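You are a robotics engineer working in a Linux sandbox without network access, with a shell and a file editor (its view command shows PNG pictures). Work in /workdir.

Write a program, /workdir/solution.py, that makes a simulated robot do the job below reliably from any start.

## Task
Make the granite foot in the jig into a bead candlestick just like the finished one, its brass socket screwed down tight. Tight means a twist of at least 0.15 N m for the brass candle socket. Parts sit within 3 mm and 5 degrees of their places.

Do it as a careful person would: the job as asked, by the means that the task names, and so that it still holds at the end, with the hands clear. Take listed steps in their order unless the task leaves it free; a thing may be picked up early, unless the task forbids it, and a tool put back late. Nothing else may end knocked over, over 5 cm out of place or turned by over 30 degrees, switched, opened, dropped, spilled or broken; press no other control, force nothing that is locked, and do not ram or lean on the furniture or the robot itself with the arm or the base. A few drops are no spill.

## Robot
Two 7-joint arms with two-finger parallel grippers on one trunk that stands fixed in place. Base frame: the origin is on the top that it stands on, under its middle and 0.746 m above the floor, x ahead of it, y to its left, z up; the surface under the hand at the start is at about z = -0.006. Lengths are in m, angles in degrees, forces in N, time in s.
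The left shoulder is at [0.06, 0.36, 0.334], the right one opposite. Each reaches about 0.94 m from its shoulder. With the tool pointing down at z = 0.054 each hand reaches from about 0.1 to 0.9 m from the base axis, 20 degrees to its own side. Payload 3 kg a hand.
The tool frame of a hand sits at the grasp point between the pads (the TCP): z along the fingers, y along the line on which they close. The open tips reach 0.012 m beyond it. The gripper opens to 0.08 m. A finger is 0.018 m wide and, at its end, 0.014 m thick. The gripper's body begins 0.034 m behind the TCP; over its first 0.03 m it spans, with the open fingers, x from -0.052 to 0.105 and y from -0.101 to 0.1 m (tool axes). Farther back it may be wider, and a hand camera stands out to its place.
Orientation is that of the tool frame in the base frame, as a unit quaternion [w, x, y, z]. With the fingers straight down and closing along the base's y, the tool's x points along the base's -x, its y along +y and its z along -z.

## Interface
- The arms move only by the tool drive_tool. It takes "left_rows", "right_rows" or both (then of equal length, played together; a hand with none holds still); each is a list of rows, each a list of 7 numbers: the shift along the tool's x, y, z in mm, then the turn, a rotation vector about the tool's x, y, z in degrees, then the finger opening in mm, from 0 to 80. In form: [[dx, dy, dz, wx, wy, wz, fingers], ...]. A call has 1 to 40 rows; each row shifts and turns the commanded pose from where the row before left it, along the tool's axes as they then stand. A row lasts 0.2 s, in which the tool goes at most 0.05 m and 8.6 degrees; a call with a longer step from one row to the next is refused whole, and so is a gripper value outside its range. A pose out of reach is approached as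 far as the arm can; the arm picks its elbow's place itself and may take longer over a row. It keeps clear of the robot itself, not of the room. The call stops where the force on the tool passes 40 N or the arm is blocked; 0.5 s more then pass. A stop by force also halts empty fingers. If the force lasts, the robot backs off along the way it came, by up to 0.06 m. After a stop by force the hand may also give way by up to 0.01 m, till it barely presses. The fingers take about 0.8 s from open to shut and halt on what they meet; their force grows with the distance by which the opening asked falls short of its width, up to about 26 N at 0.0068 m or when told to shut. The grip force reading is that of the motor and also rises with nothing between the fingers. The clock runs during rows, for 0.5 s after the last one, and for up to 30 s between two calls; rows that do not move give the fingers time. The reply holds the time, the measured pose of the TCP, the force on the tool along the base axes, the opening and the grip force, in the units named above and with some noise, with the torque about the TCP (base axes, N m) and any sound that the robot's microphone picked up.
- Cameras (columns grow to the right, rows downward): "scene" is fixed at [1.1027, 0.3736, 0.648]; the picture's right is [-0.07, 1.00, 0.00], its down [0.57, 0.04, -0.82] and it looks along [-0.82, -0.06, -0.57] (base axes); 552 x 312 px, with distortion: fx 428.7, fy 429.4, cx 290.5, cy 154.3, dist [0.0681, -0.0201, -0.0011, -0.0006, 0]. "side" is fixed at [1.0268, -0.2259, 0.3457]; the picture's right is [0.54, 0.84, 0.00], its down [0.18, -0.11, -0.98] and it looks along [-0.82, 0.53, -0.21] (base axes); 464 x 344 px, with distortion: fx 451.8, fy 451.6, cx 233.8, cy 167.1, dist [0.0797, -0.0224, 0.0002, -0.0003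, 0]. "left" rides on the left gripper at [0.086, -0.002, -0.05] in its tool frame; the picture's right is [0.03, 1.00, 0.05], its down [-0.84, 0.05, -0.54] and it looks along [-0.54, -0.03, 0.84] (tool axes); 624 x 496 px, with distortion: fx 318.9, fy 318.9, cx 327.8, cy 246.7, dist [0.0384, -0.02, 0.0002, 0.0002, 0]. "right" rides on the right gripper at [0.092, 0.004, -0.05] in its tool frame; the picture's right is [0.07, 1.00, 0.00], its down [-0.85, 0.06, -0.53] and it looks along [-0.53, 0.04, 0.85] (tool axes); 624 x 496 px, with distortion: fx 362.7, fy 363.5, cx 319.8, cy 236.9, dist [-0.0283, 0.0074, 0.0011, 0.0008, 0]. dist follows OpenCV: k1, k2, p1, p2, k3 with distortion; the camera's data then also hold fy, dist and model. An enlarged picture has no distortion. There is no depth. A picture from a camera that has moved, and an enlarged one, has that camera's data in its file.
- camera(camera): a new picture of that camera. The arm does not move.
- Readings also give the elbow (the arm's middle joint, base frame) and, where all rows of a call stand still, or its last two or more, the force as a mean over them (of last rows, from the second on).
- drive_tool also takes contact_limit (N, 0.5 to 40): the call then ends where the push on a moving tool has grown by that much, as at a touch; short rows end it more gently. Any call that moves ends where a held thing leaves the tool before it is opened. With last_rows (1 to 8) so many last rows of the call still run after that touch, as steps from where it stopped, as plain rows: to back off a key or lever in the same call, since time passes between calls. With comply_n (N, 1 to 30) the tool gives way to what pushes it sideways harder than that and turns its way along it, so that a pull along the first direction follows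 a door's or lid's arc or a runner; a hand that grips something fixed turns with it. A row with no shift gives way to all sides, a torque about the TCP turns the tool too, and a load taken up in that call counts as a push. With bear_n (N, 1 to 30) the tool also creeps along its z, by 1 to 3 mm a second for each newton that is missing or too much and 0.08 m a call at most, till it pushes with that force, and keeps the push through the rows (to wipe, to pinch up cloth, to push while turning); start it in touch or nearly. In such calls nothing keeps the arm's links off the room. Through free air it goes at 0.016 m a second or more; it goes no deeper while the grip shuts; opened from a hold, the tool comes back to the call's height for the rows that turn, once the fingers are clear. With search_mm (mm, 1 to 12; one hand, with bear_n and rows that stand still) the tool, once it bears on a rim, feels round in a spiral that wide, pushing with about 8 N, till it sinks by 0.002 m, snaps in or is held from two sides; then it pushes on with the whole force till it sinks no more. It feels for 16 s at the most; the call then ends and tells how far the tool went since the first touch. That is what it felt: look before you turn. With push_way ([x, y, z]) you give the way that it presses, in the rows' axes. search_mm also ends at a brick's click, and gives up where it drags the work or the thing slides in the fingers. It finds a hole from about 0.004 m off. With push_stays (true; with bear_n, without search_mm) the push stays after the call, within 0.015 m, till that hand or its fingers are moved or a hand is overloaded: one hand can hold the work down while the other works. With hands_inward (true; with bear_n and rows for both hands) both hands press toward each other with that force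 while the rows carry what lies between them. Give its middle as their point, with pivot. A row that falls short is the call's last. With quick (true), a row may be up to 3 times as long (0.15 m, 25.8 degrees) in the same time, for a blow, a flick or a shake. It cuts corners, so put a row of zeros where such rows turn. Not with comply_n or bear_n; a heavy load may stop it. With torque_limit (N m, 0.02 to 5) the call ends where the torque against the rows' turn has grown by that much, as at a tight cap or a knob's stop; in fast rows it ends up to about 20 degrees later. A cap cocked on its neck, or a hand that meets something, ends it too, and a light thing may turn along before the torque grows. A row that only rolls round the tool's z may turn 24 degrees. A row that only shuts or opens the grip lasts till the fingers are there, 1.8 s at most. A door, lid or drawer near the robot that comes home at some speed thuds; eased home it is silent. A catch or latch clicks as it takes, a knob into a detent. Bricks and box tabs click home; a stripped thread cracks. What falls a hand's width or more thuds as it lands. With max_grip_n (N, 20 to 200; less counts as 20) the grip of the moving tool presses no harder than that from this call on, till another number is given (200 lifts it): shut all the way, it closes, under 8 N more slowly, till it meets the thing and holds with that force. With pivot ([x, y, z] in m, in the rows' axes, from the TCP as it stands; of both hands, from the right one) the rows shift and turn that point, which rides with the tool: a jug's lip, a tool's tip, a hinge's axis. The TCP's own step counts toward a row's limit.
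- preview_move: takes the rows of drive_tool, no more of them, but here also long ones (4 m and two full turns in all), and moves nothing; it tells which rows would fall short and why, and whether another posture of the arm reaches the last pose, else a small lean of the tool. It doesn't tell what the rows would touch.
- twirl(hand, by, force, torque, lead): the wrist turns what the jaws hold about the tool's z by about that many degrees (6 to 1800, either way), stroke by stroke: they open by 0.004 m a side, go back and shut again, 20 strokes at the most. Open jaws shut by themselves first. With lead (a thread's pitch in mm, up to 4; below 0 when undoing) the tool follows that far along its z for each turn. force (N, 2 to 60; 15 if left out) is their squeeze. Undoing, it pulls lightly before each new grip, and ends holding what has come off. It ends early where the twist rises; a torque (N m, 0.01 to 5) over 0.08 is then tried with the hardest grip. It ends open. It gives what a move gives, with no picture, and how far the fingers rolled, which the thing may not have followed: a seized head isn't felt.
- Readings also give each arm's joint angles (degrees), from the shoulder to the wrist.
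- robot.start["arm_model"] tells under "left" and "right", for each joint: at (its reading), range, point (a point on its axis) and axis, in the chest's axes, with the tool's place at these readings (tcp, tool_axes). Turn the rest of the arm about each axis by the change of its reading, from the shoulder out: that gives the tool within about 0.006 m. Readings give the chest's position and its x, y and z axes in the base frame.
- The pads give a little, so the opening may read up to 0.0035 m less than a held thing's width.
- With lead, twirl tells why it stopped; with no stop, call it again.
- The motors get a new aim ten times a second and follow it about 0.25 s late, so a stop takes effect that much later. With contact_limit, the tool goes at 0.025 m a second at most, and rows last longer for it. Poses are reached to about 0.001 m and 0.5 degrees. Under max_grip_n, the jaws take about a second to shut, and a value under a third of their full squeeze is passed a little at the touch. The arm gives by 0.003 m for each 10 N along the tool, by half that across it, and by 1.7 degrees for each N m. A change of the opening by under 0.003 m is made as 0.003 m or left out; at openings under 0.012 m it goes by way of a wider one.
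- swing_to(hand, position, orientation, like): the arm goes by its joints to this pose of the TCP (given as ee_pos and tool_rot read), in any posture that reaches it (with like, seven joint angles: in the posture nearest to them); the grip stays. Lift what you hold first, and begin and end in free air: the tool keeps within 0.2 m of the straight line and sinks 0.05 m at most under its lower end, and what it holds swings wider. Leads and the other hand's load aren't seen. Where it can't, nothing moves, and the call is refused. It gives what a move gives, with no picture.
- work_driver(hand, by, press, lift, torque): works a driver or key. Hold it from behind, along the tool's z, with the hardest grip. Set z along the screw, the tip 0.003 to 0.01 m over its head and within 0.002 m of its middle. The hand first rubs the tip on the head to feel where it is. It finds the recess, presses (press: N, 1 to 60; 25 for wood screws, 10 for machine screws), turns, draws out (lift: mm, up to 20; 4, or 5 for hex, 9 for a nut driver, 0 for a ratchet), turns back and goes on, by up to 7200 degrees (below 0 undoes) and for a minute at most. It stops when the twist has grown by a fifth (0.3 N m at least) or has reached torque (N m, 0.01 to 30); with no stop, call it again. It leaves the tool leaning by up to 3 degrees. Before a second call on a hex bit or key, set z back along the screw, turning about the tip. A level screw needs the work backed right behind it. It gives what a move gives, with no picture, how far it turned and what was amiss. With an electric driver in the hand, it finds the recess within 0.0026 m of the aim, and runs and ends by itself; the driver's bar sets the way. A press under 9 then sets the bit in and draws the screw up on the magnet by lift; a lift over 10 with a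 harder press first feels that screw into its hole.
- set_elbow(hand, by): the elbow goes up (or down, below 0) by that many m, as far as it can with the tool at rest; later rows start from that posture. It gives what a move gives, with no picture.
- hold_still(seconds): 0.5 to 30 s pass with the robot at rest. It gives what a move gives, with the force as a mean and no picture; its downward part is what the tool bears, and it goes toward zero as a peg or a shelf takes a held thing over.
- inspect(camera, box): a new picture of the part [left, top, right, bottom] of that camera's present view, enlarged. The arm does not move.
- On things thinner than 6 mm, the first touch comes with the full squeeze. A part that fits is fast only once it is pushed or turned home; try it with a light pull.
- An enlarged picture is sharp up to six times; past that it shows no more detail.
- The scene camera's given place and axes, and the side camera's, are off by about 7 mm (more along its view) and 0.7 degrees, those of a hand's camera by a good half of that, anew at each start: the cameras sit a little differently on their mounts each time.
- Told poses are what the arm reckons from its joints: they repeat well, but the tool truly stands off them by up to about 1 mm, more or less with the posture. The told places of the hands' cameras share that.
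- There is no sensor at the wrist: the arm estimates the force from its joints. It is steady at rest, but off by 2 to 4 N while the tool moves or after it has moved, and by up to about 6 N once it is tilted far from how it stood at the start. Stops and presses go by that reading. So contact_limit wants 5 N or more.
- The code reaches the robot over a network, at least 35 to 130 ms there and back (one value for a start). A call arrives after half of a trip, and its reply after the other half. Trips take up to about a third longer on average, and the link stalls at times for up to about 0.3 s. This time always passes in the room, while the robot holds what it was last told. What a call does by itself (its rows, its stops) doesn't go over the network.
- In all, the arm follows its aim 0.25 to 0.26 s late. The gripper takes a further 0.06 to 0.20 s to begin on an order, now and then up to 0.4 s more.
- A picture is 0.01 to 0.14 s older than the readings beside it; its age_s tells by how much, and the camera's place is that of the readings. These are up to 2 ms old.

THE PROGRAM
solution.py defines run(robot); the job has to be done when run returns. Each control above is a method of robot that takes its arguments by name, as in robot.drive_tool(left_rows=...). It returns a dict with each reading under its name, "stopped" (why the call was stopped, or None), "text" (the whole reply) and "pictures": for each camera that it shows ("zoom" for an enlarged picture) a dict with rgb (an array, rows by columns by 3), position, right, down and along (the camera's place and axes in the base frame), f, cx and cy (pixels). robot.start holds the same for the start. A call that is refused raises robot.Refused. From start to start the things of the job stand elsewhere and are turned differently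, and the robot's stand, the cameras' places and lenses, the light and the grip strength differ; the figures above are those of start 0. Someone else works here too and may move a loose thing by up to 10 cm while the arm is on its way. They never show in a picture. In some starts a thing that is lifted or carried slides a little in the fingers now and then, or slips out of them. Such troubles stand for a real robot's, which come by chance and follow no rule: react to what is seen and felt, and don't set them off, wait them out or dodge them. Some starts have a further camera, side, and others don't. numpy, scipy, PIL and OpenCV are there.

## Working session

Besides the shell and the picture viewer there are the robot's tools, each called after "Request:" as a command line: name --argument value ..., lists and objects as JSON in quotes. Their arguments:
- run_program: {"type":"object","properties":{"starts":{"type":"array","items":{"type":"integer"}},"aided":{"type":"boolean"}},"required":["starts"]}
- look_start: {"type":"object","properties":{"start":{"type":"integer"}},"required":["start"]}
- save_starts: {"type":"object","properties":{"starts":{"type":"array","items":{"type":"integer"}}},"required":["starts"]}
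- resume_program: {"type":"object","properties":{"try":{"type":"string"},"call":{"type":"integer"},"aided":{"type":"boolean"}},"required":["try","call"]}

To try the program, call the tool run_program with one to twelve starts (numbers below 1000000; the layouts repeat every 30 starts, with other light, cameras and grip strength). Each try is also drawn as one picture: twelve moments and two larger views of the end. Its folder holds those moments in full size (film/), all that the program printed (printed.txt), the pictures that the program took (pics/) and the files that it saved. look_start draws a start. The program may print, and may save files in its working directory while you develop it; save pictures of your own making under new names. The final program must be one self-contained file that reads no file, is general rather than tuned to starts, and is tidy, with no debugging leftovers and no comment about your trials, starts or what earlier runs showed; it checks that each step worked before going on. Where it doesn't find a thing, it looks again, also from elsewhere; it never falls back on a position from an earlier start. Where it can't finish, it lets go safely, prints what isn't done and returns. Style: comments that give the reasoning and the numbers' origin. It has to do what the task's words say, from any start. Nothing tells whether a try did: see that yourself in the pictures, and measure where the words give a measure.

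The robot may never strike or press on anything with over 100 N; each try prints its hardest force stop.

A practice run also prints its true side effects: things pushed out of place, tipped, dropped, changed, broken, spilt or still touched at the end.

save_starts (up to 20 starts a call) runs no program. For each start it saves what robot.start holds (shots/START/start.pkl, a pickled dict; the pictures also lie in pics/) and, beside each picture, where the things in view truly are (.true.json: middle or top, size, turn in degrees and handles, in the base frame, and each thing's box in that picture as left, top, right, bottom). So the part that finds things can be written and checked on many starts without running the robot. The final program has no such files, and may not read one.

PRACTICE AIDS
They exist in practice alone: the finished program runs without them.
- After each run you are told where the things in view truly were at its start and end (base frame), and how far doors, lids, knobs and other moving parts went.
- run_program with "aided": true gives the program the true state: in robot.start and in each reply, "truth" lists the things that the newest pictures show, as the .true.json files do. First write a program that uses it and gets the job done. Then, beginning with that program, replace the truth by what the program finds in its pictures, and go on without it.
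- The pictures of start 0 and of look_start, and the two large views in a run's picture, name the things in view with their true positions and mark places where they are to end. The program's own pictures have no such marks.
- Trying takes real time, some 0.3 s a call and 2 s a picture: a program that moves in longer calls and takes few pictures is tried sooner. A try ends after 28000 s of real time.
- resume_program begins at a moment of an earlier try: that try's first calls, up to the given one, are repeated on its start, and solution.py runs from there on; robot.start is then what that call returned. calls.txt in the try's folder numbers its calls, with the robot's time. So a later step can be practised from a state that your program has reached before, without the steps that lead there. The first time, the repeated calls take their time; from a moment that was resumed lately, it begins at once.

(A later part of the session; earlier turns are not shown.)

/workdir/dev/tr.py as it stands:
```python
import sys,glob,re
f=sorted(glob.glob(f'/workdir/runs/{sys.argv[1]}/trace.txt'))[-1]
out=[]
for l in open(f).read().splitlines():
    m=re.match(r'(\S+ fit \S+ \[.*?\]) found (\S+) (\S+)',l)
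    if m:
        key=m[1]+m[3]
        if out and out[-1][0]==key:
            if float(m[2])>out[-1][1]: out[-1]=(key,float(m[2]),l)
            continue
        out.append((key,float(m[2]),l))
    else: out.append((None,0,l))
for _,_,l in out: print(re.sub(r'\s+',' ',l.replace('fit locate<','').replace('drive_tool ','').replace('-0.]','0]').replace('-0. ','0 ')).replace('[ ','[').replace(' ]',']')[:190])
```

Request:
run_program --starts '[30,31,37,55,45,46,49,52,53,54,56,57]' --aided true

```text
start 30: the program ran to its end; ended at 898 s after 451 calls; force stops 0; side effects: none; picture: runs/029_start30/film.png
truly, at the start (base frame, m): teal clay bead middle [0.192, 0.188, 0.008], turned 170.0 degrees; cream clay bead middle [0.317, 0.585, 0.004], turned 0.0 degrees; red clay bead middle [0.42, 0.464, 0.009], turned 79.0 degrees; yellow clay bead middle [0.409, 0.684, 0.006], turned 34.0 degrees; blue clay bead middle [0.455, 0.231, 0.006], turned 123.0 degrees; enamel drip pan middle [0.39, 0.615, 0.0], turned 54.0 degrees; brass candle socket middle [0.376, 0.386, 0.009], turned 82.0 degrees; finished candlestick middle [0.55, 0.485, 0.085], turned -102.0 degrees; granite foot middle [0.29, 0.421, 0.082], turned -91.0 degrees; sample sign middle [0.559, 0.644, 0.015], turned -76.0 degrees; letter o block middle [0.383, -0.135, 0.006], turned -86.0 degrees; green clay bead middle [0.22, 0.556, 0.009], turned -110.0 degrees; letter d block middle [0.475, -0.205, 0.006], turned -100.0 degrees; letter y block middle [0.308, -0.134, 0.006], turned -91.0 degrees; purple clay bead middle [0.253, 0.708, 0.008], turned -86.0 degrees; letter s block middle [0.377, -0.22, 0.007], turned -92.0 degrees
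truly, at the end (base frame, m): teal clay bead middle [0.291, 0.421, 0.043], turned -131.0 degrees; cream clay bead middle [0.291, 0.421, 0.066], turned -57.0 degrees; red clay bead middle [0.291, 0.421, 0.09], turned -12.0 degrees; yellow clay bead middle [0.291, 0.421, 0.116], turned 29.0 degrees; blue clay bead middle [0.29, 0.421, 0.138], turned 157.0 degrees; enamel drip pan middle [0.29, 0.421, 0.155], turned 28.0 degrees; brass candle socket middle [0.29, 0.421, 0.171], turned 80.0 degrees
The candlestick is built and its socket is tight.
real 1782 cpu 215 898/138

start 31: the program ran to its end; ended at 1057 s after 552 calls; force stops 0; side effects: none; picture: runs/029_start31/film.png
truly, at the start (base frame, m): teal clay bead middle [0.392, 0.459, 0.007], turned -63.0 degrees; cream clay bead middle [0.493, 0.277, 0.004], turned 41.0 degrees; red clay bead middle [0.372, 0.29, 0.008], turned 174.0 degrees; yellow clay bead middle [0.343, 0.749, 0.005], turned -111.0 degrees; blue clay bead middle [0.299, 0.208, 0.005], turned 7.0 degrees; enamel drip pan middle [0.426, 0.591, 0.0], turned -23.0 degrees; brass candle socket middle [0.197, 0.288, 0.008], turned -73.0 degrees; finished candlestick middle [0.585, 0.478, 0.081], turned -68.0 degrees; sample sign middle [0.515, 0.658, 0.014], turned -128.0 degrees; granite foot middle [0.268, 0.405, 0.078], turned -92.0 degrees; letter o block middle [0.403, -0.139, 0.016], turned -78.0 degrees; green clay bead middle [0.175, 0.549, 0.008], turned -52.0 degrees; purple clay bead middle [0.228, 0.714, 0.007], turned -80.0 degrees; letter d block middle [0.446, -0.233, 0.007], turned -77.0 degrees; letter s block middle [0.362, -0.23, 0.017], turned -97.0 degrees; letter y block middle [0.272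, -0.127, 0.007], turned -104.0 degrees
truly, at the end (base frame, m): teal clay bead middle [0.269, 0.405, 0.04], turned -8.0 degrees; cream clay bead middle [0.268, 0.405, 0.062], turned 39.0 degrees; red clay bead middle [0.268, 0.405, 0.086], turned -148.0 degrees; yellow clay bead middle [0.268, 0.405, 0.11], turned -74.0 degrees; blue clay bead middle [0.268, 0.405, 0.132], turned 34.0 degrees; enamel drip pan middle [0.268, 0.405, 0.147], turned -154.0 degrees; brass candle socket middle [0.268, 0.405, 0.163], turned -121.0 degrees
The candlestick is built and its socket is tight.
real 1987 cpu 225 1057/155

start 37: the program ran to its end; ended at 781 s after 397 calls; force stops 0; side effects: none; picture: runs/029_start37/film.png
truly, at the start (base frame, m): teal clay bead middle [0.293, 0.085, 0.004], turned -38.0 degrees; cream clay bead middle [0.156, 0.103, 0.001], turned -21.0 degrees; red clay bead middle [0.474, -0.134, 0.005], turned -127.0 degrees; yellow clay bead middle [0.473, 0.077, 0.002], turned -8.0 degrees; blue clay bead middle [0.409, -0.18, 0.002], turned 76.0 degrees; enamel drip pan middle [0.318, 0.204, -0.004], turned 122.0 degrees; brass candle socket middle [0.115, -0.106, 0.005], turned 21.0 degrees; finished candlestick middle [0.558, -0.048, 0.085], turned -77.0 degrees; sample sign middle [0.571, 0.211, 0.011], turned -46.0 degrees; granite foot middle [0.283, -0.047, 0.08], turned -87.0 degrees; letter o block middle [0.424, -0.603, 0.002], turned -72.0 degrees; letter y block middle [0.337, -0.6, 0.003], turned -87.0 degrees; letter e block middle [0.247, -0.605, 0.002], turned -68.0 degrees; letter d block middle [0.536, -0.643, 0.003], turned -92.0 degrees
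truly, at the end (base frame, m): teal clay bead middle [0.283, -0.047, 0.04], turned -11.0 degrees; cream clay bead middle [0.283, -0.048, 0.063], turned -2.0 degrees; red clay bead middle [0.283, -0.047, 0.089], turned -88.0 degrees; yellow clay bead middle [0.282, -0.048, 0.115], turned 16.0 degrees; blue clay bead middle [0.283, -0.047, 0.137], turned 28.0 degrees; enamel drip pan middle [0.283, -0.047, 0.154], turned 160.0 degrees; brass candle socket middle [0.283, -0.047, 0.171], turned -29.0 degrees
The candlestick is built and its socket is tight.
real 1683 cpu 218 781/145

start 55: the program ran to its end; ended at 983 s after 481 calls; force stops 0; side effects: none; picture: runs/029_start55/film.png
truly, at the start (base frame, m): teal clay bead middle [0.345, -0.012, 0.01], turned -130.0 degrees; cream clay bead middle [0.075, -0.202, 0.007], turned 3.0 degrees; red clay bead middle [0.272, 0.184, 0.012], turned 179.0 degrees; yellow clay bead middle [0.054, -0.064, 0.008], turned 119.0 degrees; blue clay bead middle [0.286, 0.114, 0.008], turned -159.0 degrees; enamel drip pan middle [0.269, -0.195, 0.002], turned -71.0 degrees; brass candle socket middle [0.164, -0.243, 0.012], turned 137.0 degrees; letter y block middle [0.564, 0.363, 0.007], turned 59.0 degrees; letter e block middle [0.629, 0.324, 0.007], turned 52.0 degrees; letter d block middle [0.704, 0.321, 0.008], turned 88.0 degrees; letter o block middle [0.523, 0.43, 0.007], turned 50.0 degrees; letter h block middle [0.63, 0.434, 0.007], turned 56.0 degrees; letter s block middle [0.571, 0.479, 0.009], turned 44.0 degrees; letter a block middle [0.687, 0.471, 0.008], turned 55.0 degrees
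truly, at the end (base frame, m): teal clay bead middle [0.201, -0.034, 0.047], turned -85.0 degrees; cream clay bead middle [0.201, -0.034, 0.072], turned 27.0 degrees; red clay bead middle [0.201, -0.034, 0.098], turned 145.0 degrees; yellow clay bead middle [0.201, -0.035, 0.125], turned 127.0 degrees; blue clay bead middle [0.201, -0.034, 0.149], turned -149.0 degrees; enamel drip pan middle [0.201, -0.034, 0.166], turned -111.0 degrees; brass candle socket middle [0.201, -0.034, 0.183], turned 36.0 degrees
Setback: the hand touched something on its way down to the cream part.
The blue part slipped out of the fingers.
The socket part slipped out of the fingers.
The candlestick is built and its socket is tight.
real 1911 cpu 290 982/167

start 45: the program ran to its end; ended at 960 s after 497 calls; force stops 0; side effects: none; picture: runs/029_start45/film.png
truly, at the start (base frame, m): teal clay bead middle [0.365, 0.487, 0.009], turned -119.0 degrees; cream clay bead middle [0.093, 0.505, 0.005], turned -9.0 degrees; red clay bead middle [0.354, 0.419, 0.01], turned -65.0 degrees; yellow clay bead middle [0.416, 0.383, 0.006], turned 109.0 degrees; blue clay bead middle [0.251, 0.554, 0.006], turned -8.0 degrees; enamel drip pan middle [0.275, 0.662, 0.001], turned 17.0 degrees; brass candle socket middle [0.31, 0.325, 0.01], turned 54.0 degrees; green clay bead middle [0.176, 0.617, 0.01], turned -104.0 degrees; purple clay bead middle [0.278, 0.762, 0.009], turned -92.0 degrees; letter o block middle [0.34, -0.042, 0.014], turned 75.0 degrees; letter d block middle [0.429, -0.13, 0.007], turned -73.0 degrees
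truly, at the end (base frame, m): teal clay bead middle [0.225, 0.461, 0.045], turned 149.0 degrees; cream clay bead middle [0.225, 0.461, 0.068], turned -61.0 degrees; red clay bead middle [0.224, 0.461, 0.093], turned 43.0 degrees; yellow clay bead middle [0.224, 0.461, 0.12], turned 165.0 degrees; blue clay bead middle [0.224, 0.461, 0.142], turned -76.0 degrees; enamel drip pan middle [0.224, 0.461, 0.159], turned -18.0 degrees; brass candle socket middle [0.224, 0.461, 0.176], turned -44.0 degrees
Setback: the teal part is no longer where it was seen.
The candlestick is built and its socket is tight.
real 1920 cpu 231 960/148

start 46: the program ran to its end; ended at 591 s after 268 calls; force stops 0; side effects: none; picture: runs/029_start46/film.png
truly, at the start (base frame, m): teal clay bead middle [0.407, 0.231, 0.01], turned -109.0 degrees; cream clay bead middle [0.282, -0.084, 0.007], turned -30.0 degrees; red clay bead middle [0.386, 0.183, 0.011], turned -34.0 degrees; yellow clay bead middle [0.191, 0.285, 0.008], turned -111.0 degrees; blue clay bead middle [0.162, 0.037, 0.008], turned -79.0 degrees; enamel drip pan middle [0.469, 0.158, 0.003], turned 97.0 degrees; brass candle socket middle [0.372, 0.308, 0.011], turned -44.0 degrees; finished candlestick middle [0.46, -0.058, 0.087], turned -106.0 degrees; sample sign middle [0.586, 0.149, 0.015], turned -171.0 degrees; green clay bead middle [0.277, 0.323, 0.011], turned -163.0 degrees; purple clay bead middle [0.474, 0.278, 0.01], turned 166.0 degrees
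truly, at the end (base frame, m): teal clay bead middle [0.231, 0.142, 0.044], turned -132.0 degrees; cream clay bead middle [0.231, 0.142, 0.066], turned -11.0 degrees; red clay bead middle [0.231, 0.142, 0.09], turned -2.0 degrees; yellow clay bead middle [0.191, 0.285, 0.008], turned -111.0 degrees; blue clay bead middle [0.162, 0.037, 0.008], turned -79.0 degrees; enamel drip pan middle [0.469, 0.158, 0.003], turned 97.0 degrees; brass candle socket middle [0.372, 0.308, 0.011], turned -44.0 degrees
Setback: could not get into place to grip the yellow part: no posture is clear.
Setback: could not get into place to grip the yellow part: no posture is clear.
Setback: could not get into place to grip the yellow part: no posture is clear.
Setback: could not get into place to grip the yellow part: no posture is clear.
Setback: could not get into place to grip the yellow part: no posture is clear.
Setback: could not get into place to grip the yellow part: no posture is clear.
Setback: could not get into place to grip the yellow part: no posture is clear.
Setback: could not get into place to grip the yellow part: no posture is clear.
Setback: could not get into place to grip the yellow part: no posture is clear.
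Setback: could not get into place to grip the yellow part: no posture is clear.
Stopped because the yellow part could not be put on. Not done: yellow, blue, pan, socket and its tightening, final check.
real 1615 cpu 357 591/149

start 49: the program ran to its end; ended at 854 s after 408 calls; force stops 0; side effects: none; picture: runs/029_start49/film.png
truly, at the start (base frame, m): teal clay bead middle [0.13, -0.202, 0.01], turned 19.0 degrees; cream clay bead middle [0.258, -0.457, 0.007], turned -118.0 degrees; red clay bead middle [0.355, -0.517, 0.011], turned 35.0 degrees; yellow clay bead middle [0.51, -0.312, 0.008], turned 32.0 degrees; blue clay bead middle [0.519, -0.118, 0.008], turned -47.0 degrees; enamel drip pan middle [0.417, -0.433, 0.002], turned 118.0 degrees; brass candle socket middle [0.286, -0.397, 0.011], turned -89.0 degrees; sample sign middle [0.313, -0.643, 0.016], turned 120.0 degrees; finished candlestick middle [0.136, -0.522, 0.083], turned 117.0 degrees; green clay bead middle [0.488, -0.374, 0.011], turned 91.0 degrees; granite foot middle [0.352, -0.299, 0.083], turned 133.0 degrees; purple clay bead middle [0.621, -0.526, 0.01], turned 142.0 degrees
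truly, at the end (base frame, m): teal clay bead middle [0.353, -0.298, 0.044], turned 26.0 degrees; cream clay bead middle [0.352, -0.299, 0.067], turned -86.0 degrees; red clay bead middle [0.352, -0.298, 0.091], turned 32.0 degrees; yellow clay bead middle [0.352, -0.298, 0.116], turned 9.0 degrees; blue clay bead middle [0.352, -0.299, 0.138], turned -10.0 degrees; enamel drip pan middle [0.352, -0.299, 0.154], turned 146.0 degrees; brass candle socket middle [0.352, -0.299, 0.17], turned 104.0 degrees
The candlestick is built and its socket is tight.
real 1807 cpu 247 853/149

start 52: the program ran to its end; ended at 825 s after 413 calls; force stops 0; side effects: none; picture: runs/029_start52/film.png
truly, at the start (base frame, m): teal clay bead middle [0.225, -0.312, 0.005], turned 44.0 degrees; cream clay bead middle [0.625, -0.449, 0.002], turned -138.0 degrees; red clay bead middle [0.468, -0.429, 0.007], turned -108.0 degrees; yellow clay bead middle [0.609, -0.332, 0.003], turned -2.0 degrees; blue clay bead middle [0.337, -0.096, 0.003], turned -135.0 degrees; enamel drip pan middle [0.383, -0.403, -0.002], turned 126.0 degrees; brass candle socket middle [0.264, -0.222, 0.006], turned -6.0 degrees; finished candlestick middle [0.231, -0.466, 0.085], turned 135.0 degrees; sample sign middle [0.357, -0.548, 0.012], turned 164.0 degrees; purple clay bead middle [0.53, -0.441, 0.005], turned 143.0 degrees; green clay bead middle [0.468, -0.347, 0.007], turned 147.0 degrees; granite foot middle [0.358, -0.251, 0.077], turned 138.0 degrees
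truly, at the end (base frame, m): teal clay bead middle [0.357, -0.251, 0.039], turned 21.0 degrees; cream clay bead middle [0.357, -0.251, 0.061], turned -159.0 degrees; red clay bead middle [0.358, -0.251, 0.085], turned 26.0 degrees; yellow clay bead middle [0.357, -0.251, 0.109], turned -52.0 degrees; blue clay bead middle [0.357, -0.251, 0.13], turned -135.0 degrees; enamel drip pan middle [0.357, -0.251, 0.146], turned 132.0 degrees; brass candle socket middle [0.358, -0.251, 0.161], turned -71.0 degrees
Trying again, because not every bead of the candlestick is clear.
The candlestick is built and its socket is tight.
real 1730 cpu 220 824/141

start 53: the program ran to its end; ended at 7213 s after 5279 calls; force stops 2, the hardest at 40 N; side effects: none; picture: runs/029_start53/film.png
truly, at the start (base frame, m): teal clay bead middle [0.214, 0.178, 0.011], turned -159.0 degrees; cream clay bead middle [0.101, -0.146, 0.008], turned 88.0 degrees; red clay bead middle [0.404, 0.103, 0.012], turned -73.0 degrees; yellow clay bead middle [0.273, 0.215, 0.009], turned 103.0 degrees; blue clay bead middle [0.107, 0.093, 0.009], turned -158.0 degrees; enamel drip pan middle [0.252, -0.132, 0.003], turned 67.0 degrees; brass candle socket middle [0.258, 0.141, 0.012], turned -101.0 degrees; letter o block middle [0.506, 0.521, 0.008], turned 39.0 degrees; letter s block middle [0.557, 0.552, 0.012], turned -135.0 degrees; letter d block middle [0.478, 0.628, 0.008], turned 60.0 degrees; letter y block middle [0.564, 0.451, 0.009], turned 46.0 degrees; letter h block middle [0.632, 0.486, 0.009], turned 70.0 degrees; letter d block middle [0.616, 0.621, 0.008], turned -155.0 degrees; letter a block middle [0.694, 0.55, 0.01], turned 29.0 degrees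; letter e block middle [0.667, 0.364, 0.01], turned 95.0 degrees
truly, at the end (base frame, m): teal clay bead middle [0.197, 0.032, 0.048], turned -169.0 degrees; cream clay bead middle [0.198, 0.031, 0.072], turned 58.0 degrees; red clay bead middle [0.197, 0.031, 0.097], turned -97.0 degrees; yellow clay bead middle [0.197, 0.031, 0.124], turned 60.0 degrees; blue clay bead middle [0.197, 0.031, 0.147], turned 171.0 degrees; enamel drip pan middle [0.2, 0.032, 0.17], turned 79.0 degrees; brass candle socket middle [0.22, 0.037, 0.177], turned 107.0 degrees

Setback: the socket part is no longer where it was seen.
Setback: the socket part is no longer where it was seen.
Setback: the socket part is no longer where it was seen.
Setback: the socket part is no longer where it was seen.
Setback: the socket part is no longer where it was seen.
Setback: the socket part is no longer where it was seen.
Setback: the socket part is no longer where it was seen.
Setback: the socket part is no longer where it was seen.
Trying again, because the socket part could not be put on.
Setback: the socket part is no longer where it was seen.
Setback: the socket part is no longer where it was seen.
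Setback: the socket part is no longer where it was seen.
Setback: the socket part is no longer where it was seen.
Setback: the socket part is no longer where it was seen.
Setback: could not get into place to grip the socket part: no posture is clear.
Setback: the socket part is no longer where it was seen.
Setback: the socket part is no longer where it was seen.
Setback: the socket part is no longer where it was seen.
Setback: the socket part is no longer where it was seen.
Trying again, because the socket part could not be put on.
Setback: the socket part is no longer where it was seen.
Setback: the socket part is no longer where it was seen.
Setback: the socket part is no longer where it was seen.
Setback: the socket part is no longer where it was seen.
Setback: the socket part is no longer where it was seen.
Setback: the socket part is no longer where it was seen.
Setback: the socket part is no longer where it was seen.
Setback: the socket part is no longer where it was seen.
Setback: the socket part is no longer where it was seen.
Setback: the socket part is no longer where it was seen.
Trying again, because the socket part could not be put on.
Setback: the socket part is no longer where it was seen.
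Setback: the socket part is no longer where it was seen.
Setback: the socket part is no longer where it was seen.
Setback: the socket part is no longer where it was seen.
Setback: the socket part is no longer where it was seen.
Setback: the socket part is no longer where it was seen.
Setback: the socket part is no longer where it was seen.
Setback: the socket part is no longer where it was seen.
Setback: the socket part is no longer where it was seen.
Setback: the socket part is no longer where it was seen.
Stopped because the socket part could not be put on. Not done: socket and its tightening, final check.
real 10115 cpu 3901 7212/3832

start 54: the program ran to its end; ended at 787 s after 387 calls; force stops 0; side effects: none; picture: runs/029_start54/film.png
truly, at the start (base frame, m): teal clay bead middle [0.342, -0.072, 0.006], turned -115.0 degrees; cream clay bead middle [0.36, 0.12, 0.003], turned 43.0 degrees; red clay bead middle [0.251, -0.205, 0.008], turned -109.0 degrees; yellow clay bead middle [0.252, 0.07, 0.004], turned -24.0 degrees; blue clay bead middle [0.212, 0.139, 0.004], turned -56.0 degrees; enamel drip pan middle [0.418, 0.013, -0.001], turned -16.0 degrees; brass candle socket middle [0.335, -0.156, 0.008], turned -93.0 degrees; finished candlestick middle [0.463, -0.088, 0.081], turned -91.0 degrees; sample sign middle [0.447, 0.219, 0.014], turned -47.0 degrees; letter o block middle [0.304, -0.618, 0.012], turned 90.0 degrees
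truly, at the end (base frame, m): teal clay bead middle [0.216, -0.05, 0.042], turned -142.0 degrees; cream clay bead middle [0.216, -0.05, 0.065], turned 48.0 degrees; red clay bead middle [0.217, -0.05, 0.089], turned -39.0 degrees; yellow clay bead middle [0.216, -0.049, 0.115], turned 8.0 degrees; blue clay bead middle [0.216, -0.049, 0.137], turned -61.0 degrees; enamel drip pan middle [0.216, -0.049, 0.154], turned -32.0 degrees; brass candle socket middle [0.216, -0.049, 0.17], turned -133.0 degrees
The candlestick is built and its socket is tight.
real 1734 cpu 224 786/139

start 56: the program ran to its end; ended at 801 s after 402 calls; force stops 0; side effects: none; picture: runs/029_start56/film.png
truly, at the start (base frame, m): teal clay bead middle [0.126, -0.032, 0.003], turned -39.0 degrees; cream clay bead middle [0.343, -0.124, 0.0], turned -27.0 degrees; red clay bead middle [0.362, -0.196, 0.004], turned 113.0 degrees; yellow clay bead middle [0.3, 0.16, 0.001], turned 142.0 degrees; blue clay bead middle [0.339, 0.117, 0.001], turned 145.0 degrees; enamel drip pan middle [0.086, 0.107, -0.005], turned -152.0 degrees; brass candle socket middle [0.156, -0.117, 0.004], turned 60.0 degrees; finished candlestick middle [0.428, -0.009, 0.081], turned -97.0 degrees; letter o block middle [0.375, -0.571, 0.001], turned -82.0 degrees; letter d block middle [0.473, -0.633, 0.002], turned -76.0 degrees; sample sign middle [0.544, 0.224, 0.009], turned -45.0 degrees; letter s block middle [0.391, -0.647, 0.012], turned -88.0 degrees; letter y block middle [0.299, -0.562, 0.001], turned -91.0 degrees; letter h block middle [0.315, -0.632, 0.001], turned -76.0 degrees; granite foot middle [0.281, -0.007, 0.076], turned -91.0 degrees; letter e block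 middle [0.21, -0.537, 0.001], turned -63.0 degrees
truly, at the end (base frame, m): teal clay bead middle [0.281, -0.006, 0.038], turned 162.0 degrees; cream clay bead middle [0.28, -0.007, 0.06], turned 17.0 degrees; red clay bead middle [0.281, -0.007, 0.084], turned 161.0 degrees; yellow clay bead middle [0.281, -0.007, 0.11], turned 105.0 degrees; blue clay bead middle [0.281, -0.007, 0.131], turned -180.0 degrees; enamel drip pan middle [0.281, -0.007, 0.148], turned -134.0 degrees; brass candle socket middle [0.281, -0.007, 0.164], turned 50.0 degrees
The candlestick is built and its socket is tight.
real 1709 cpu 217 801/147

start 57: the program ran to its end; ended at 1154 s after 615 calls; force stops 0; side effects: none; picture: runs/029_start57/film.png
truly, at the start (base frame, m): teal clay bead middle [0.448, -0.07, 0.012], turned -125.0 degrees; cream clay bead middle [0.106, -0.232, 0.009], turned -37.0 degrees; red clay bead middle [0.242, -0.252, 0.014], turned 179.0 degrees; yellow clay bead middle [0.19, -0.268, 0.01], turned -19.0 degrees; blue clay bead middle [0.557, -0.192, 0.01], turned 153.0 degrees; enamel drip pan middle [0.466, -0.374, 0.005], turned -162.0 degrees; brass candle socket middle [0.26, -0.105, 0.014], turned -28.0 degrees; sample sign middle [0.449, -0.522, 0.018], turned 113.0 degrees; green clay bead middle [0.484, -0.284, 0.014], turned 162.0 degrees; purple clay bead middle [0.629, -0.304, 0.012], turned 113.0 degrees; finished candlestick middle [0.251, -0.433, 0.098], turned 161.0 degrees; granite foot middle [0.358, -0.179, 0.083], turned 142.0 degrees; swift leaflet middle [0.692, -0.796, 0.126], turned 57.0 degrees
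truly, at the end (base frame, m): teal clay bead middle [0.358, -0.178, 0.046], turned -119.0 degrees; cream clay bead middle [0.359, -0.179, 0.068], turned -74.0 degrees; red clay bead middle [0.358, -0.179, 0.091], turned 145.0 degrees; yellow clay bead middle [0.358, -0.179, 0.115], turned -11.0 degrees; blue clay bead middle [0.358, -0.179, 0.137], turned 95.0 degrees; enamel drip pan middle [0.358, -0.179, 0.152], turned -163.0 degrees; brass candle socket middle [0.358, -0.179, 0.168], turned 47.0 degrees
Setback: the cream part is no longer where it was seen.
Setback: could not get into place to grip the cream part: there is no free way for the left arm.
Setback: could not get into place to grip the cream part: no posture is clear.
The candlestick is built and its socket is tight.
real 2258 cpu 411 1154/293
```

```bash
cd /workdir/dev; python tr.py 029_start53 | grep -n "== added" ; python tr.py 029_start53 | awk '/added blue/{f=1} f' | head -70 | cut -c1-230
```

```text
67:260/69 == added teal
84:333/79 == added cream
103:395/91 == added red
120:453/101 == added yellow
137:527/111 == added blue
154:584/121 == added pan
527/111 == added blue
529/111 went look down right cost 0.3 tilt 33 60 [52. -19. 3. 135. -2. 96. -5.] gap 45.0 
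529/116 confirm [115] found 0.89 pan at [250.4 -131.9 1.] axis [-0.01 -0.01 1.] s 1.057 err [-1.6 0.1 -2.]
529/116 scan True
529/116 clutter 0
553/116 went grip the pan part right cost 0.6 tilt 24 True [50. 5. 0 158. 1. 42. 1.] gap 21.4 
555/116 fingers<pick at [252. -130.1 76.3] w 70.4 g 0.1 F [-1.3, 1.2, -0.3] 
555/117 confirm [116] found 0.88 pan at [252. -131.3 1.] axis [0. 0 1.] s 1.062 err [0 0.7 -2.]
560/117 feel<pick at [254.1 -129.6 11.9] w 70.4 g 0.2 F [-1.4, 0.9, 0.2] stopped in row 13 (right hand): the force on the tool changed by as mu 
561/117 fingers<pick at [254. -129.5 11.9] w 56.6 g 17.3 F [-1.6, 0.7, -0.1] 
567/117 went put the pan part on the rod right cost 0.5 tilt 24 60 [59. 9. 12. 119. 3. 76. 10.] gap 21.6 
569/119 put_on_rod [117, 118] found 0.71 thread at [197. 31.7 166.9] axis [0 0 1.] s 1.067 err [-1. -0.3 -0.1]
569/120 look_at_held [119] found 0.79 pan at [248. 71.5 229.8] axis [0. 0. 1.] s 1.062 err [0. 0.5 -1.2]
576/120 feel<put_on_rod at [199.1 33.5 174.5] w 56.6 g 17.7 F [-1.0, -0.3, -0.1] 
577/120 fingers<release at [199.1 33.4 174.2] w 68.6 g 0.0 F [-1.1, -0.1, 0.4] 
584/121 on_seat [120] found 0.82 pan at [196.9 31.4 164.7] axis [0 0. 1.] s 1.051 err [-1.1 0.4 0.7]
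584/121 colour pan 1.00
584/121 == added pan
586/121 went look down right cost 0.2 tilt 33 60 [61. 15. 0 96. 1. 103. 1.] gap 45.0 
586/126 confirm [125] found 0.69 socket at [305.2 53.3 9.2] axis [-0.52 0.79 0.31] s 1.055 err [-1.8 -0.7 -1.8]
586/126 scan True
586/126 clutter 0
615/126 went grip the socket part left cost 8.3 tilt 8 True [8. 14. 40. 148. -19. 31. 10.] gap 2.5 
616/126 fingers<pick at [316.8 37.7 85.6] w 43.2 g 0.0 F [-0.5, 1.9, 0.6] 
616/127 confirm [126] found 0.64 socket at [307. 52.8 9.2] axis [-0.53 0.79 0.32] s 1.063 err [0. -1.2 -1.8]
621/127 feel<pick at [303.9 56.1 21.4] w 43.2 g 0.1 F [0.6, 3.0, 0.4] 
623/127 fingers<pick at [304. 56.3 21.5] w 29.1 g 17.6 F [0.9, 2.4, 0.4] 
629/127 went put the socket part on the rod left cost 1.8 tilt 79 0 [32. 26. 2. 122. 35. 105. 19.] gap 12.5 
631/129 put_on_rod [127, 128] found 0.60 thread at [196.8 31.2 167.] axis [0. 0 1.] s 1.054 err [-1.2 -0.8 -0.1]
631/130 look_at_held [129] found 0.46 socket at [264.6 3.9 168.9] axis [0.03 0. 1.] s 1.062 err [-2.4 -1.1 -2.1]
639/130 feel<put_on_rod at [207. 31.1 197.7] w 29.1 g 17.4 F [-1.6, 2.4, 6.5] 
640/130 fingers<release at [206.9 31.1 197.7] w 41.1 g 0.0 F [-1.2, 2.3, 0.9] 
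644/131 on_seat [130] found 0.08 socket at [195.5 34.8 177.] axis [0.03 0.04 1.] s 1.051 err [-24.5 -2.2 0.]
644/131 colour socket 0.43
650/131 went look from the side left cost 0.8 tilt -12 180 [48. -19. 4. 141. 12. 66. -134.] gap 45.0 
652/132 went look from the side left cost 0.7 tilt -12 105 [66. -10. 4. 131. 0 71. -185.] gap 45.0 
652/133 on_seat [131, 132] found 0.05 socket at [196. 33.7 188.2] axis [-0.03 0 1.] s 1.051 err [-24. -3.3 11.2]
652/133 colour socket 0.46
658/133 went look down left cost 0.5 tilt 33 240 [65. -14. -2. 133. -28. 82. -47.] gap 45.0 
658/138 confirm [137] found 0.07 socket at [305.9 61.3 9.2] axis [-0.69 -0.67 0.26] s 1.051 err [85.9 24.3 -167.8]
658/139 confirm [138] found 0.22 socket at [628.1 -28.5 9.2] axis [0.56 0.79 0.26] s 1.054 err [408.1 -65.5 -167.8]
658/140 confirm [139] found 0.25 socket at [523.8 -136. 10.5] axis [0.69 0.72 -0.04] s 1.050 err [303.8 -173. -166.5]
658/141 confirm [140] found 0.21 socket at [488.1 -171.4 9.2] axis [-0.67 -0.7 0.25] s 1.048 err [268.1 -208.4 -167.8]
658/142 confirm [141] found 0.16 socket at [279.3 39.4 19.9] axis [-0.72 0.69 -0.01] s 1.048 err [59.3 2.4 -157.1]
658/143 confirm [142] found 0.19 socket at [591.4 -64.2 10.5] axis [-0.67 -0.74 -0.06] s 1.054 err [371.4 -101.2 -166.5]
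658/143 scan False
671/143 went look down left cost 0.3 tilt 33 240 [75. -20. 3. 120. -22. 105. -44.] gap 45.0 
671/148 confirm [147] found 0.07 socket at [299. 65.1 10.5] axis [-0.69 -0.72 -0.02] s 1.052 err [79. 28.1 -166.5]
671/149 confirm [148] found 0.17 socket at [134.5 26. 18.7] axis [-0.7 -0.68 0.21] s 1.059 err [-85.5 -11. -158.3]
671/150 confirm [149] found 0.19 socket at [394.3 -266.7 9.2] axis [-0.64 -0.73 0.26] s 1.043 err [174.3 -303.7 -167.8]
671/151 confirm [150] found 0.27 socket at [-302.7 -121.6 10.5] axis [-0.26 0.96 -0.06] s 1.071 err [-522.7 -158.6 -166.5]
671/152 confirm [151] found 0.22 socket at [517.6 -142.7 10.5] axis [-0.71 -0.7 0.01] s 1.061 err [297.6 -179.7 -166.5]
671/153 confirm [152] found 0.13 socket at [193.2 -41. 19.9] axis [-0.2 0.98 -0.03] s 1.052 err [-26.8 -78. -157.1]
671/153 scan False
682/153 went look down left cost 10.2 tilt 33 240 [71. -15. 6. 115. -21. 104. -44.] gap 45.0 
682/158 confirm [157] found 0.08 socket at [301.6 63.2 10.5] axis [-0.71 -0.71 0] s 1.052 err [81.6 26.2 -166.5]
682/159 confirm [158] found 0.12 socket at [173.2 -23.9 18.7] axis [0.21 0.92 0.32] s 1.050 err [-46.8 -60.9 -158.3]
682/160 confirm [159] found 0.15 socket at [133.1 24.6 18.7] axis [-0.67 -0.69 0.27] s 1.043 err [-86.9 -12.4 -158.3]
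682/161 confirm [160] found 0.22 socket at [363.2 -301.4 9.2] axis [-0.69 -0.67 0.28] s 1.051 err [143.2 -338.4 -167.8]
682/162 confirm [161] found 0.26 socket at [485.3 -176.4 10.5] axis [-0.69 -0.73 0.01] s 1.062 err [265.3 -213.4 -166.5]
682/163 confirm [162] found 0.21 socket at [386.9 -276.6 9.2] axis [-0.68 -0.67 0.3] s 1.039 err [166.9 -313.6 -167.8]
682/163 scan False
696/163 went look down left cost 0.6 tilt 33 300 [29. -59. -1. 144. -20. 122. -38.] gap 45.0 
696/168 confirm [167] found 0.31 socket at [506.4 524.4 10.5] axis [0.59 -0.81 0.08] s 1.042 err [286.4 487.4 -166.5]
696/169 confirm [168] found 0.24 socket at [265.6 56.2 19.9] axis [0.7 -0.72 -0.02] s 1.048 err [45.6 19.2 -157.1]
696/170 confirm [169] found 0.19 socket at [647.2 358.5 10.5] axis [0.15 0.99 -0.02] s 1.049 err [427.2 321.5 -166.5]
696/171 confirm [170] found 0.15 socket at [119.7 42.5 18.7] axis [0.82 -0.47 0.31] s 1.056 err [-100.3 5.5 -158.3]
696/172 confirm [171] found 0.18 socket at [52.5 555.3 10.5] axis [0.65 0.76 -0.01] s 1.062 err [-167.5 518.3 -166.5]
696/172 scan False
710/172 went look down left cost 10.8 tilt 33 330 [101. -63. 1. 150. 33. 102. 76.] gap 45.0 Traceback (most recent call last):
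  File "/workdir/dev/tr.py", line 13, in <module>
    for _,_,l in out: print(re.sub(r'\s+',' ',l.replace('fit locate<','').replace('drive_tool ','').replace('-0.]','0]').replace('-0. ','0 ')).replace('[ ','[').replace(' ]',']')[:190])
                      ~~~~~^^^^^^^^^^^^^^^^^^^^^^^^^^^^^^^^^^^^^^^^^^^^^^^^^^^^^^^^^^^^^^^^^^^^^^^^^^^^^^^^^^^^^^^^^^^^^^^^^^^^^^^^^^^^^^^^^^^^^^^^^^^^^^^^^^^^^^^^^^^^^^^^^^^^^^^^^^^^^^
BrokenPipeError: [Errno 32] Broken pipe
```

```bash
cd /workdir/dev && python tr.py 029_start46 | awk '/added red/{f=1} f' | head -22 | cut -c1-230; echo; python tr.py 029_start57 | awk '/added teal/{f=1} /added cream/{f=0} f' | grep -E '!!|went|cream' | cut -c1-200 | head -70
```

```text
338/96 == added red
341/96 went look down left cost 0.4 tilt 33 330 [31. -49. -1. 157. 0 105. 1.] gap 45.0 
341/101 confirm [100] found 0.73 yellow at [190.1 286. 9.1] axis [0 -0.01 1.] s 0.962 err [-0.9 1. 1.1]
341/102 confirm [101] found 0.00 socket at [357.5 296.9 16.3] axis [0. 0. 1.] s 0.959 err [-14.5 -11.1 5.3]
341/103 confirm [102] found 0.39 socket at [189.9 286.1 16.3] axis [0.04 -0.02 -1.] s 0.933 err [-182.1 -21.9 5.3]
341/104 confirm [103] found 0.18 socket at [231.5 221.4 21.] axis [0.79 0.62 0.04] s 0.962 err [-140.5 -86.6 10.]
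341/104 scan True
341/104 clutter 0
341/104 !! go<pick could not get into place to grip the yellow part: no posture is clear
341/104 !! go<pick could not get into place to grip the yellow part: no posture is clear
370/104 went look down left cost 0.1 tilt 33 330 [31. -49. -1. 157. 0 105. 1.] gap 45.0 
370/109 confirm [108] found 0.72 yellow at [190. 286.1 9.1] axis [0 -0.01 1.] s 0.962 err [-1. 1.1 1.1]
370/109 scan True
370/109 clutter 0
370/109 !! go<pick could not get into place to grip the yellow part: no posture is clear
370/109 !! go<pick could not get into place to grip the yellow part: no posture is clear
396/109 went look down left cost 0.1 tilt 33 330 [31. -49. -1. 157. 0 105. 1.] gap 45.0 
396/114 confirm [113] found 0.72 yellow at [190. 286.1 9.1] axis [0 -0.01 1.] s 0.962 err [-1. 1.1 1.1]
396/114 scan True
396/114 clutter 0
396/114 !! go<pick could not get into place to grip the yellow part: no posture is clear
396/114 !! go<pick could not get into place to grip the yellow part: no posture is clear

196/78 went look down right cost 0.5 tilt 33 60 [61. -46. 0 156. 1. 103. 1.] gap 45.0 
196/84 confirm [83] found 0.50 cream at [105.5 -231.8 10.7] axis [0.02 -0.01 1.] s 0.953 err [-0.5 0.2 1.7]
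238/84 !! call<swing swing_to was refused: it found no way there; nothing moved
238/84 !! missed swing left [73. 31. 6. 117. 61. 43. 49.] now [23. -1. 8. 127. 42. 61. 56.]
238/84 !! travel<travel the left arm would not swing there
252/84 !! missed swing right [34. 1. 2. 121. -3. 73. -32.] now [19. 1. 18. 121. -3. 74. -32.]
256/84 went grip the cream part right cost 3.0 tilt 52 True [85. 6. -8. 163. -4. 63. -2.] gap 33.0 
258/85 confirm [84] found 0.08 cream at [93.4 -228.4 12.9] axis [0.66 0.75 0] s 0.944 err [79.4 3.6 3.9]
258/85 !! pick<add the cream part is no longer where it was seen
261/85 went look down right cost 0.5 tilt 33 60 [61. -46. 0 156. 0. 104. 1.] gap 45.0 
261/90 confirm [89] found 0.08 cream at [112.7 -244.1 12.9] axis [0.77 0.64 -0.01] s 0.944 err [98.7 -12.1 3.9]
261/91 confirm [90] found 0.39 cream at [-62.9 156.3 12.9] axis [0.76 0.65 0] s 0.944 err [-76.9 388.3 3.9]
261/92 confirm [91] found 0.10 cream at [174. -76.1 12.9] axis [0.5 0.87 0.] s 0.944 err [160. 155.9 3.9]
261/93 confirm [92] found 0.25 cream at [-136.3 131.2 12.9] axis [-0.73 0.68 0.05] s 0.944 err [-150.3 363.2 3.9]
261/94 confirm [93] found 0.27 cream at [415.8 -180.3 21.4] axis [-0.79 0.61 -0.03] s 0.941 err [401.8 51.7 12.4]
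261/95 confirm [94] found 0.22 cream at [165.6 -294.6 12.9] axis [1. -0.01 0.08] s 0.943 err [151.6 -62.6 3.9]
261/95 !! go<pick could not get into place to grip the cream part: no posture is clear
290/95 !! find_way<travel there is no free way for the left arm
290/95 !! find_way<travel there is no free way for the right arm
290/95 !! find_way<travel there is no free way for the left arm
290/95 !! find_way<travel there is no free way for the left arm
290/95 !! find_way<travel there is no free way for the left arm
290/95 !! find_way<travel there is no free way for the left arm
290/95 !! find_way<travel there is no free way for the left arm
290/95 !! find_way<travel there is no free way for the left arm
290/95 !! go<pick could not get into place to grip the cream part: there is no free way for the left arm
330/95 went look down right cost 1.5 tilt 33 0 [81. -7. 7. 128. 38. 66. 70.] gap 27.0 
330/100 confirm [99] found 0.32 cream at [-63.8 159. 12.9] axis [-0.87 0.49 0.02] s 0.942 err [-77.8 391. 3.9]
330/101 confirm [100] found 0.26 cream at [60.1 277.6 12.9] axis [1. 0.05 0.06] s 0.940 err [46.1 509.6 3.9]
330/102 confirm [101] found 0.29 cream at [-90.8 427.2 12.9] axis [1. -0.02 -0.03] s 0.944 err [-104.8 659.2 3.9]
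330/103 confirm [102] found 0.30 cream at [-78.4 142.8 12.9] axis [-0.86 0.51 0.01] s 0.944 err [-92.4 374.8 3.9]
330/104 confirm [103] found 0.27 cream at [-203.7 126.2 12.9] axis [-0.52 0.85 -0.04] s 0.946 err [-217.7 358.2 3.9]
330/105 confirm [104] found 0.31 cream at [28.3 202.7 12.9] axis [0.65 0.76 0.1] s 0.944 err [14.3 434.7 3.9]
337/105 went look down right cost 0.5 tilt 33 30 [28. -7. 0. 104. -1. 116. -2.] gap 45.0 
337/110 confirm [109] found 0.32 cream at [399.9 -194.7 21.4] axis [-0.79 0.62 -0.02] s 0.944 err [385.9 37.3 12.4]
337/111 confirm [110] found 0.34 cream at [433.9 -170.4 19.2] axis [0. 0.02 1.] s 0.943 err [419.9 61.6 10.2]
337/112 confirm [111] found 0.31 cream at [350.2 -103.2 19.2] axis [-0.02 -0.03 1.] s 0.944 err [336.2 128.8 10.2]
337/113 confirm [112] found 0.37 cream at [14.5 -230.8 10.7] axis [-0.02 0. 1.] s 0.949 err [0.5 1.2 1.7]
337/114 confirm [113] found 0.31 cream at [366.8 -253.7 19.2] axis [0.04 -0.03 1.] s 0.943 err [352.8 -21.7 10.2]
352/114 went look down right cost 0.4 tilt 33 30 [16. -45. -1. 136. -10. 120. -17.] gap 45.0 
352/119 confirm [118] found 0.45 cream at [149.8 265.7 12.9] axis [1. 0 -0.02] s 0.943 err [135.8 497.7 3.9]
352/120 confirm [119] found 0.25 cream at [-58.6 139.5 12.9] axis [0.63 0.77 0.01] s 0.944 err [-72.6 371.5 3.9]
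352/121 confirm [120] found 0.21 cream at [457.8 -373. 10.7] axis [0.02 -0.06 1.] s 0.944 err [443.8 -141. 1.7]
352/122 confirm [121] found 0.22 cream at [149.4 -274.4 12.9] axis [1. 0. -0.08] s 0.944 err [135.4 -42.4 3.9]
352/123 confirm [122] found 0.24 cream at [149.1 -436. 12.9] axis [1. 0.03 -0.07] s 0.944 err [135.1 -204. 3.9]
361/123 went look down right cost 0.5 tilt 33 0 [52. -19. -4. 119. 23. 102. 49.] gap 45.0 
361/128 confirm [127] found 0.21 cream at [336.4 -110. 21.4] axis [0.64 0.76 0.02] s 0.943 err [322.4 122. 12.4]
361/129 confirm [128] found 0.34 cream at [13. -230.5 10.7] axis [-0.02 -0.03 1.] s 0.950 err [-1. 1.5 1.7]
361/130 confirm [129] found 0.30 cream at [276.1 -181.4 19.2] axis [0.05 -0.01 1.] s 0.946 err [262.1 50.6 10.2]
361/131 confirm [130] found 0.18 cream at [450.8 -376.4 12.9] axis [0.79 0.62 -0.01] s 0.946 err [436.8 -144.4 3.9]
361/132 confirm [131] found 0.32 cream at [-193.4 140.8 12.9] axis [-0.67 0.75 -0.02] s 0.949 err [-207.4 372.8 3.9]
374/132 went look down right cost 0.6 tilt 33 270 [-9. -13. -7. 115. 30. 88. 70.] gap 45.0 
374/137 confirm [136] found 0.29 cream at [401.1 -195.2 19.2] axis [0.04 -0.02 1.] s 0.943 err [387.1 36.8 10.2]
374/138 confirm [137] found 0.22 cream at [1024.9 -737.8 12.9] axis [0.57 0.82 0.02] s 0.946 err [1010.9 -505.8 3.9]
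374/139 confirm [138] found 0.15 cream at [755.2 -404.7 12.9] axis [-0.62 0.79 -0.06] s 0.941 err [741.2 -172.7 3.9]
374/140 confirm [139] found 0.20 cream at [354.3 -106.8 19.2] axis [0.01 -0.07 1.] s 0.948 err [340.3 125.2 10.2]
374/141 confirm [140] found 0.36 cream at [1110.4 -666.1 12.9] axis [0.49 0.87 -0.01] s 0.944 err [1096.4 -434.1 3.9]
382/141 went look down right cost 0.6 tilt 33 270 [23. -9. 3. 115. 34. 63. 103.] gap 45.0 
382/146 confirm [145] found 0.30 cream at [438. -162.8 19.2] axis [-0.01 0 1.] s 0.945 err [424. 69.2 10.2]
382/147 confirm [146] found 0.22 cream at [923.5 -179.9 12.9] axis [0.6 0.79 0.14] s 0.945 err [909.5 52.1 3.9]
382/148 confirm [147] found 0.21 cream at [979.6 -224.7 12.9] axis [0.62 0.77 0.14] s 0.947 err [965.6 7.3 3.9]
382/149 confirm [148] found 0.15 cream at [1016.9 37.9 12.9] axis [0.5 0.87 0.01] s 0.945 err [1002.9 269.9 3.9]
382/150 confirm [149] found 0.49 cream at [188.4 -267.3 10.7] axis [-0.08 0.07 0.99] s 0.943 err [174.4 -35.3 1.7]
391/150 went look down right cost 0.5 tilt 33 30 [27. -41. 2. 153. 0. 101. -2.] gap 45.0 
391/155 confirm [154] found 0.32 cream at [189.3 -265.9 10.7] axis [0.02 -0.08 1.] s 0.949 err [175.3 -33.9 1.7]
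391/156 confirm [155] found 0.37 cream at [14.2 -231.6 10.7] axis [-0.03 0.04 1.] s 0.945 err [0.2 0.4 1.7]
391/157 confirm [156] found 0.21 cream at [-79.8 -270.3 12.9] axis [-0.01 1. 0.02] s 0.944 err [-93.8 -38.3 3.9]
391/158 confirm [157] found 0.30 cream at [275.6 -192.1 19.2] axis [0.03 0.01 1.] s 0.939 err [261.6 39.9 10.2]
391/159 confirm [158] found 0.24 cream at [149.1 -272.7 12.9] axis [-1. 0.04 0.07] s 0.944 err [135.1 -40.7 3.9]
391/160 confirm [159] found 0.27 cream at [148.8 -432.1 12.9] axis [1. 0. -0.08] s 0.945 err [134.8 -200.1 3.9]
```

```bash
cd /workdir/dev && cat show.py; cat moved.py; python show.py 029_start57 "[83,90,112,118,128,149,110,140]" 4 0.5; python tr.py 029_start57 | awk '/added teal/{f=1} /added cream/{f=0} f' | grep -E 'found 0.[4-9]|went grip|!!' | tail -14 | cut -c1-170
```

```text
from common import *
src()
D=getlog(sys.argv[1]); L=D['log']
if len(sys.argv)==2:
    print(' '.join(f"{i}:{e['tag']}" for i,e in enumerate(L) if i==0 or e['tag']!=L[i-1]['tag']),len(L)); sys.exit()
sel=eval(sys.argv[2]); n=int(sys.argv[3]); sc=float(sys.argv[4])
ims=[]
for i in sel:
    if i>=len(L): continue
    e=L[i]; v=View(pic(e),e['err'] if e['err'] is not None else (0,)*6); k=sc*624/v.size[0]
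    im=cv2.resize(v.rgb,None,fx=k,fy=k,interpolation=cv2.INTER_AREA)
    fits=[f for f in D.get('fits',[]) if i in f[0]]
    if fits and len(sys.argv)<6:
        _,name,prof,m,a,s,f=max(fits,key=lambda f:f[-1])
        dots(im,(v.project(Body(name,Shape(prof/MM),m,a,s).outline(v)[0])+.5)*k-.5,r=0.8)
    ims.append(label(im,f"{i} {e['tag']}"))
save('log.png',grid(ims,n))
from common import *
for run in sorted(glob.glob('/workdir/runs/'+sys.argv[1])):
    run=run.split('/')[-1]
    try: L=getlog(run)['log']
    except Exception: continue
    last={}; out=[]
    for i,e in enumerate(L):
        for k,t in e['truth'].items():
            c=np.array(t['centre'])
            if k in last and 'letter' not in k and np.linalg.norm(c-last[k])>0.004 and abs(c[2]-last[k][2])<0.01: out.append('%s %dmm@%d(%s)'%(k,np.linalg.norm(c-last[k])*1e3,e['t'],e['tag'][:14]))
            last[k]=c
    print(run,out)
447/185 confirm [184] found 0.41 cream at [191.2 -266.2 10.7] axis [-0.13 0. 0.99] s 0.953 err [177.2 -34.2 1.7]
456/195 confirm [194] found 0.55 socket at [259.2 -104.1 14.9] axis [-0.88 0.47 -0.03] s 0.951 err [-0.8 0.9 0.9]
456/196 confirm [195] found 0.53 cream at [188.1 -267. 10.7] axis [0.09 -0.08 0.99] s 0.952 err [174.1 -35. 1.7]
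456/201 confirm [200] found 0.50 cream at [646.6 34.9 12.9] axis [-0.63 0.78 0.01] s 0.944 err [632.6 266.9 3.9]
477/219 confirm [218] found 0.49 cream at [188.7 -267.5 10.7] axis [-0.09 0.06 0.99] s 0.942 err [174.7 -35.5 1.7]
486/225 confirm [224] found 0.40 cream at [14.2 -231.4 10.7] axis [-0.04 0.02 1.] s 0.948 err [0.2 0.6 1.7]
528/229 !! call<swing swing_to was refused: it found no way there; nothing moved
528/229 !! missed swing left [39. 48. 45. 116. -138. 6. -89.] now [39. 33. 34. 121. -139. 8. -89.]
528/229 !! travel<travel the left arm would not swing there
538/229 went grip the cream part left cost 3.9 tilt 40 True [82. 29. 14. 119. 145. 7. 19.] gap 19.7 
557/232 put_on_rod [230, 231] found 0.73 thread at [358.6 -177.7 153.7] axis [0 0 1.] s 0.972 err [-0.4 1.3 -0.6]
557/233 look_at_held [232] found 0.55 cream at [411. -176. 207.3] axis [0. 0. 1.] s 0.938 err [-1. 1. 1.3]
575/234 on_seat [233] found 0.40 cream at [359.2 -179.7 76.6] axis [-0.01 0.02 1.] s 0.944 err [0.2 0.3 8.6]
584/236 on_seat [234, 235] found 0.58 cream at [358.6 -178.5 67.] axis [-0.01 -0.01 1.] s 0.944 err [-0.4 1.5 -1.]
```

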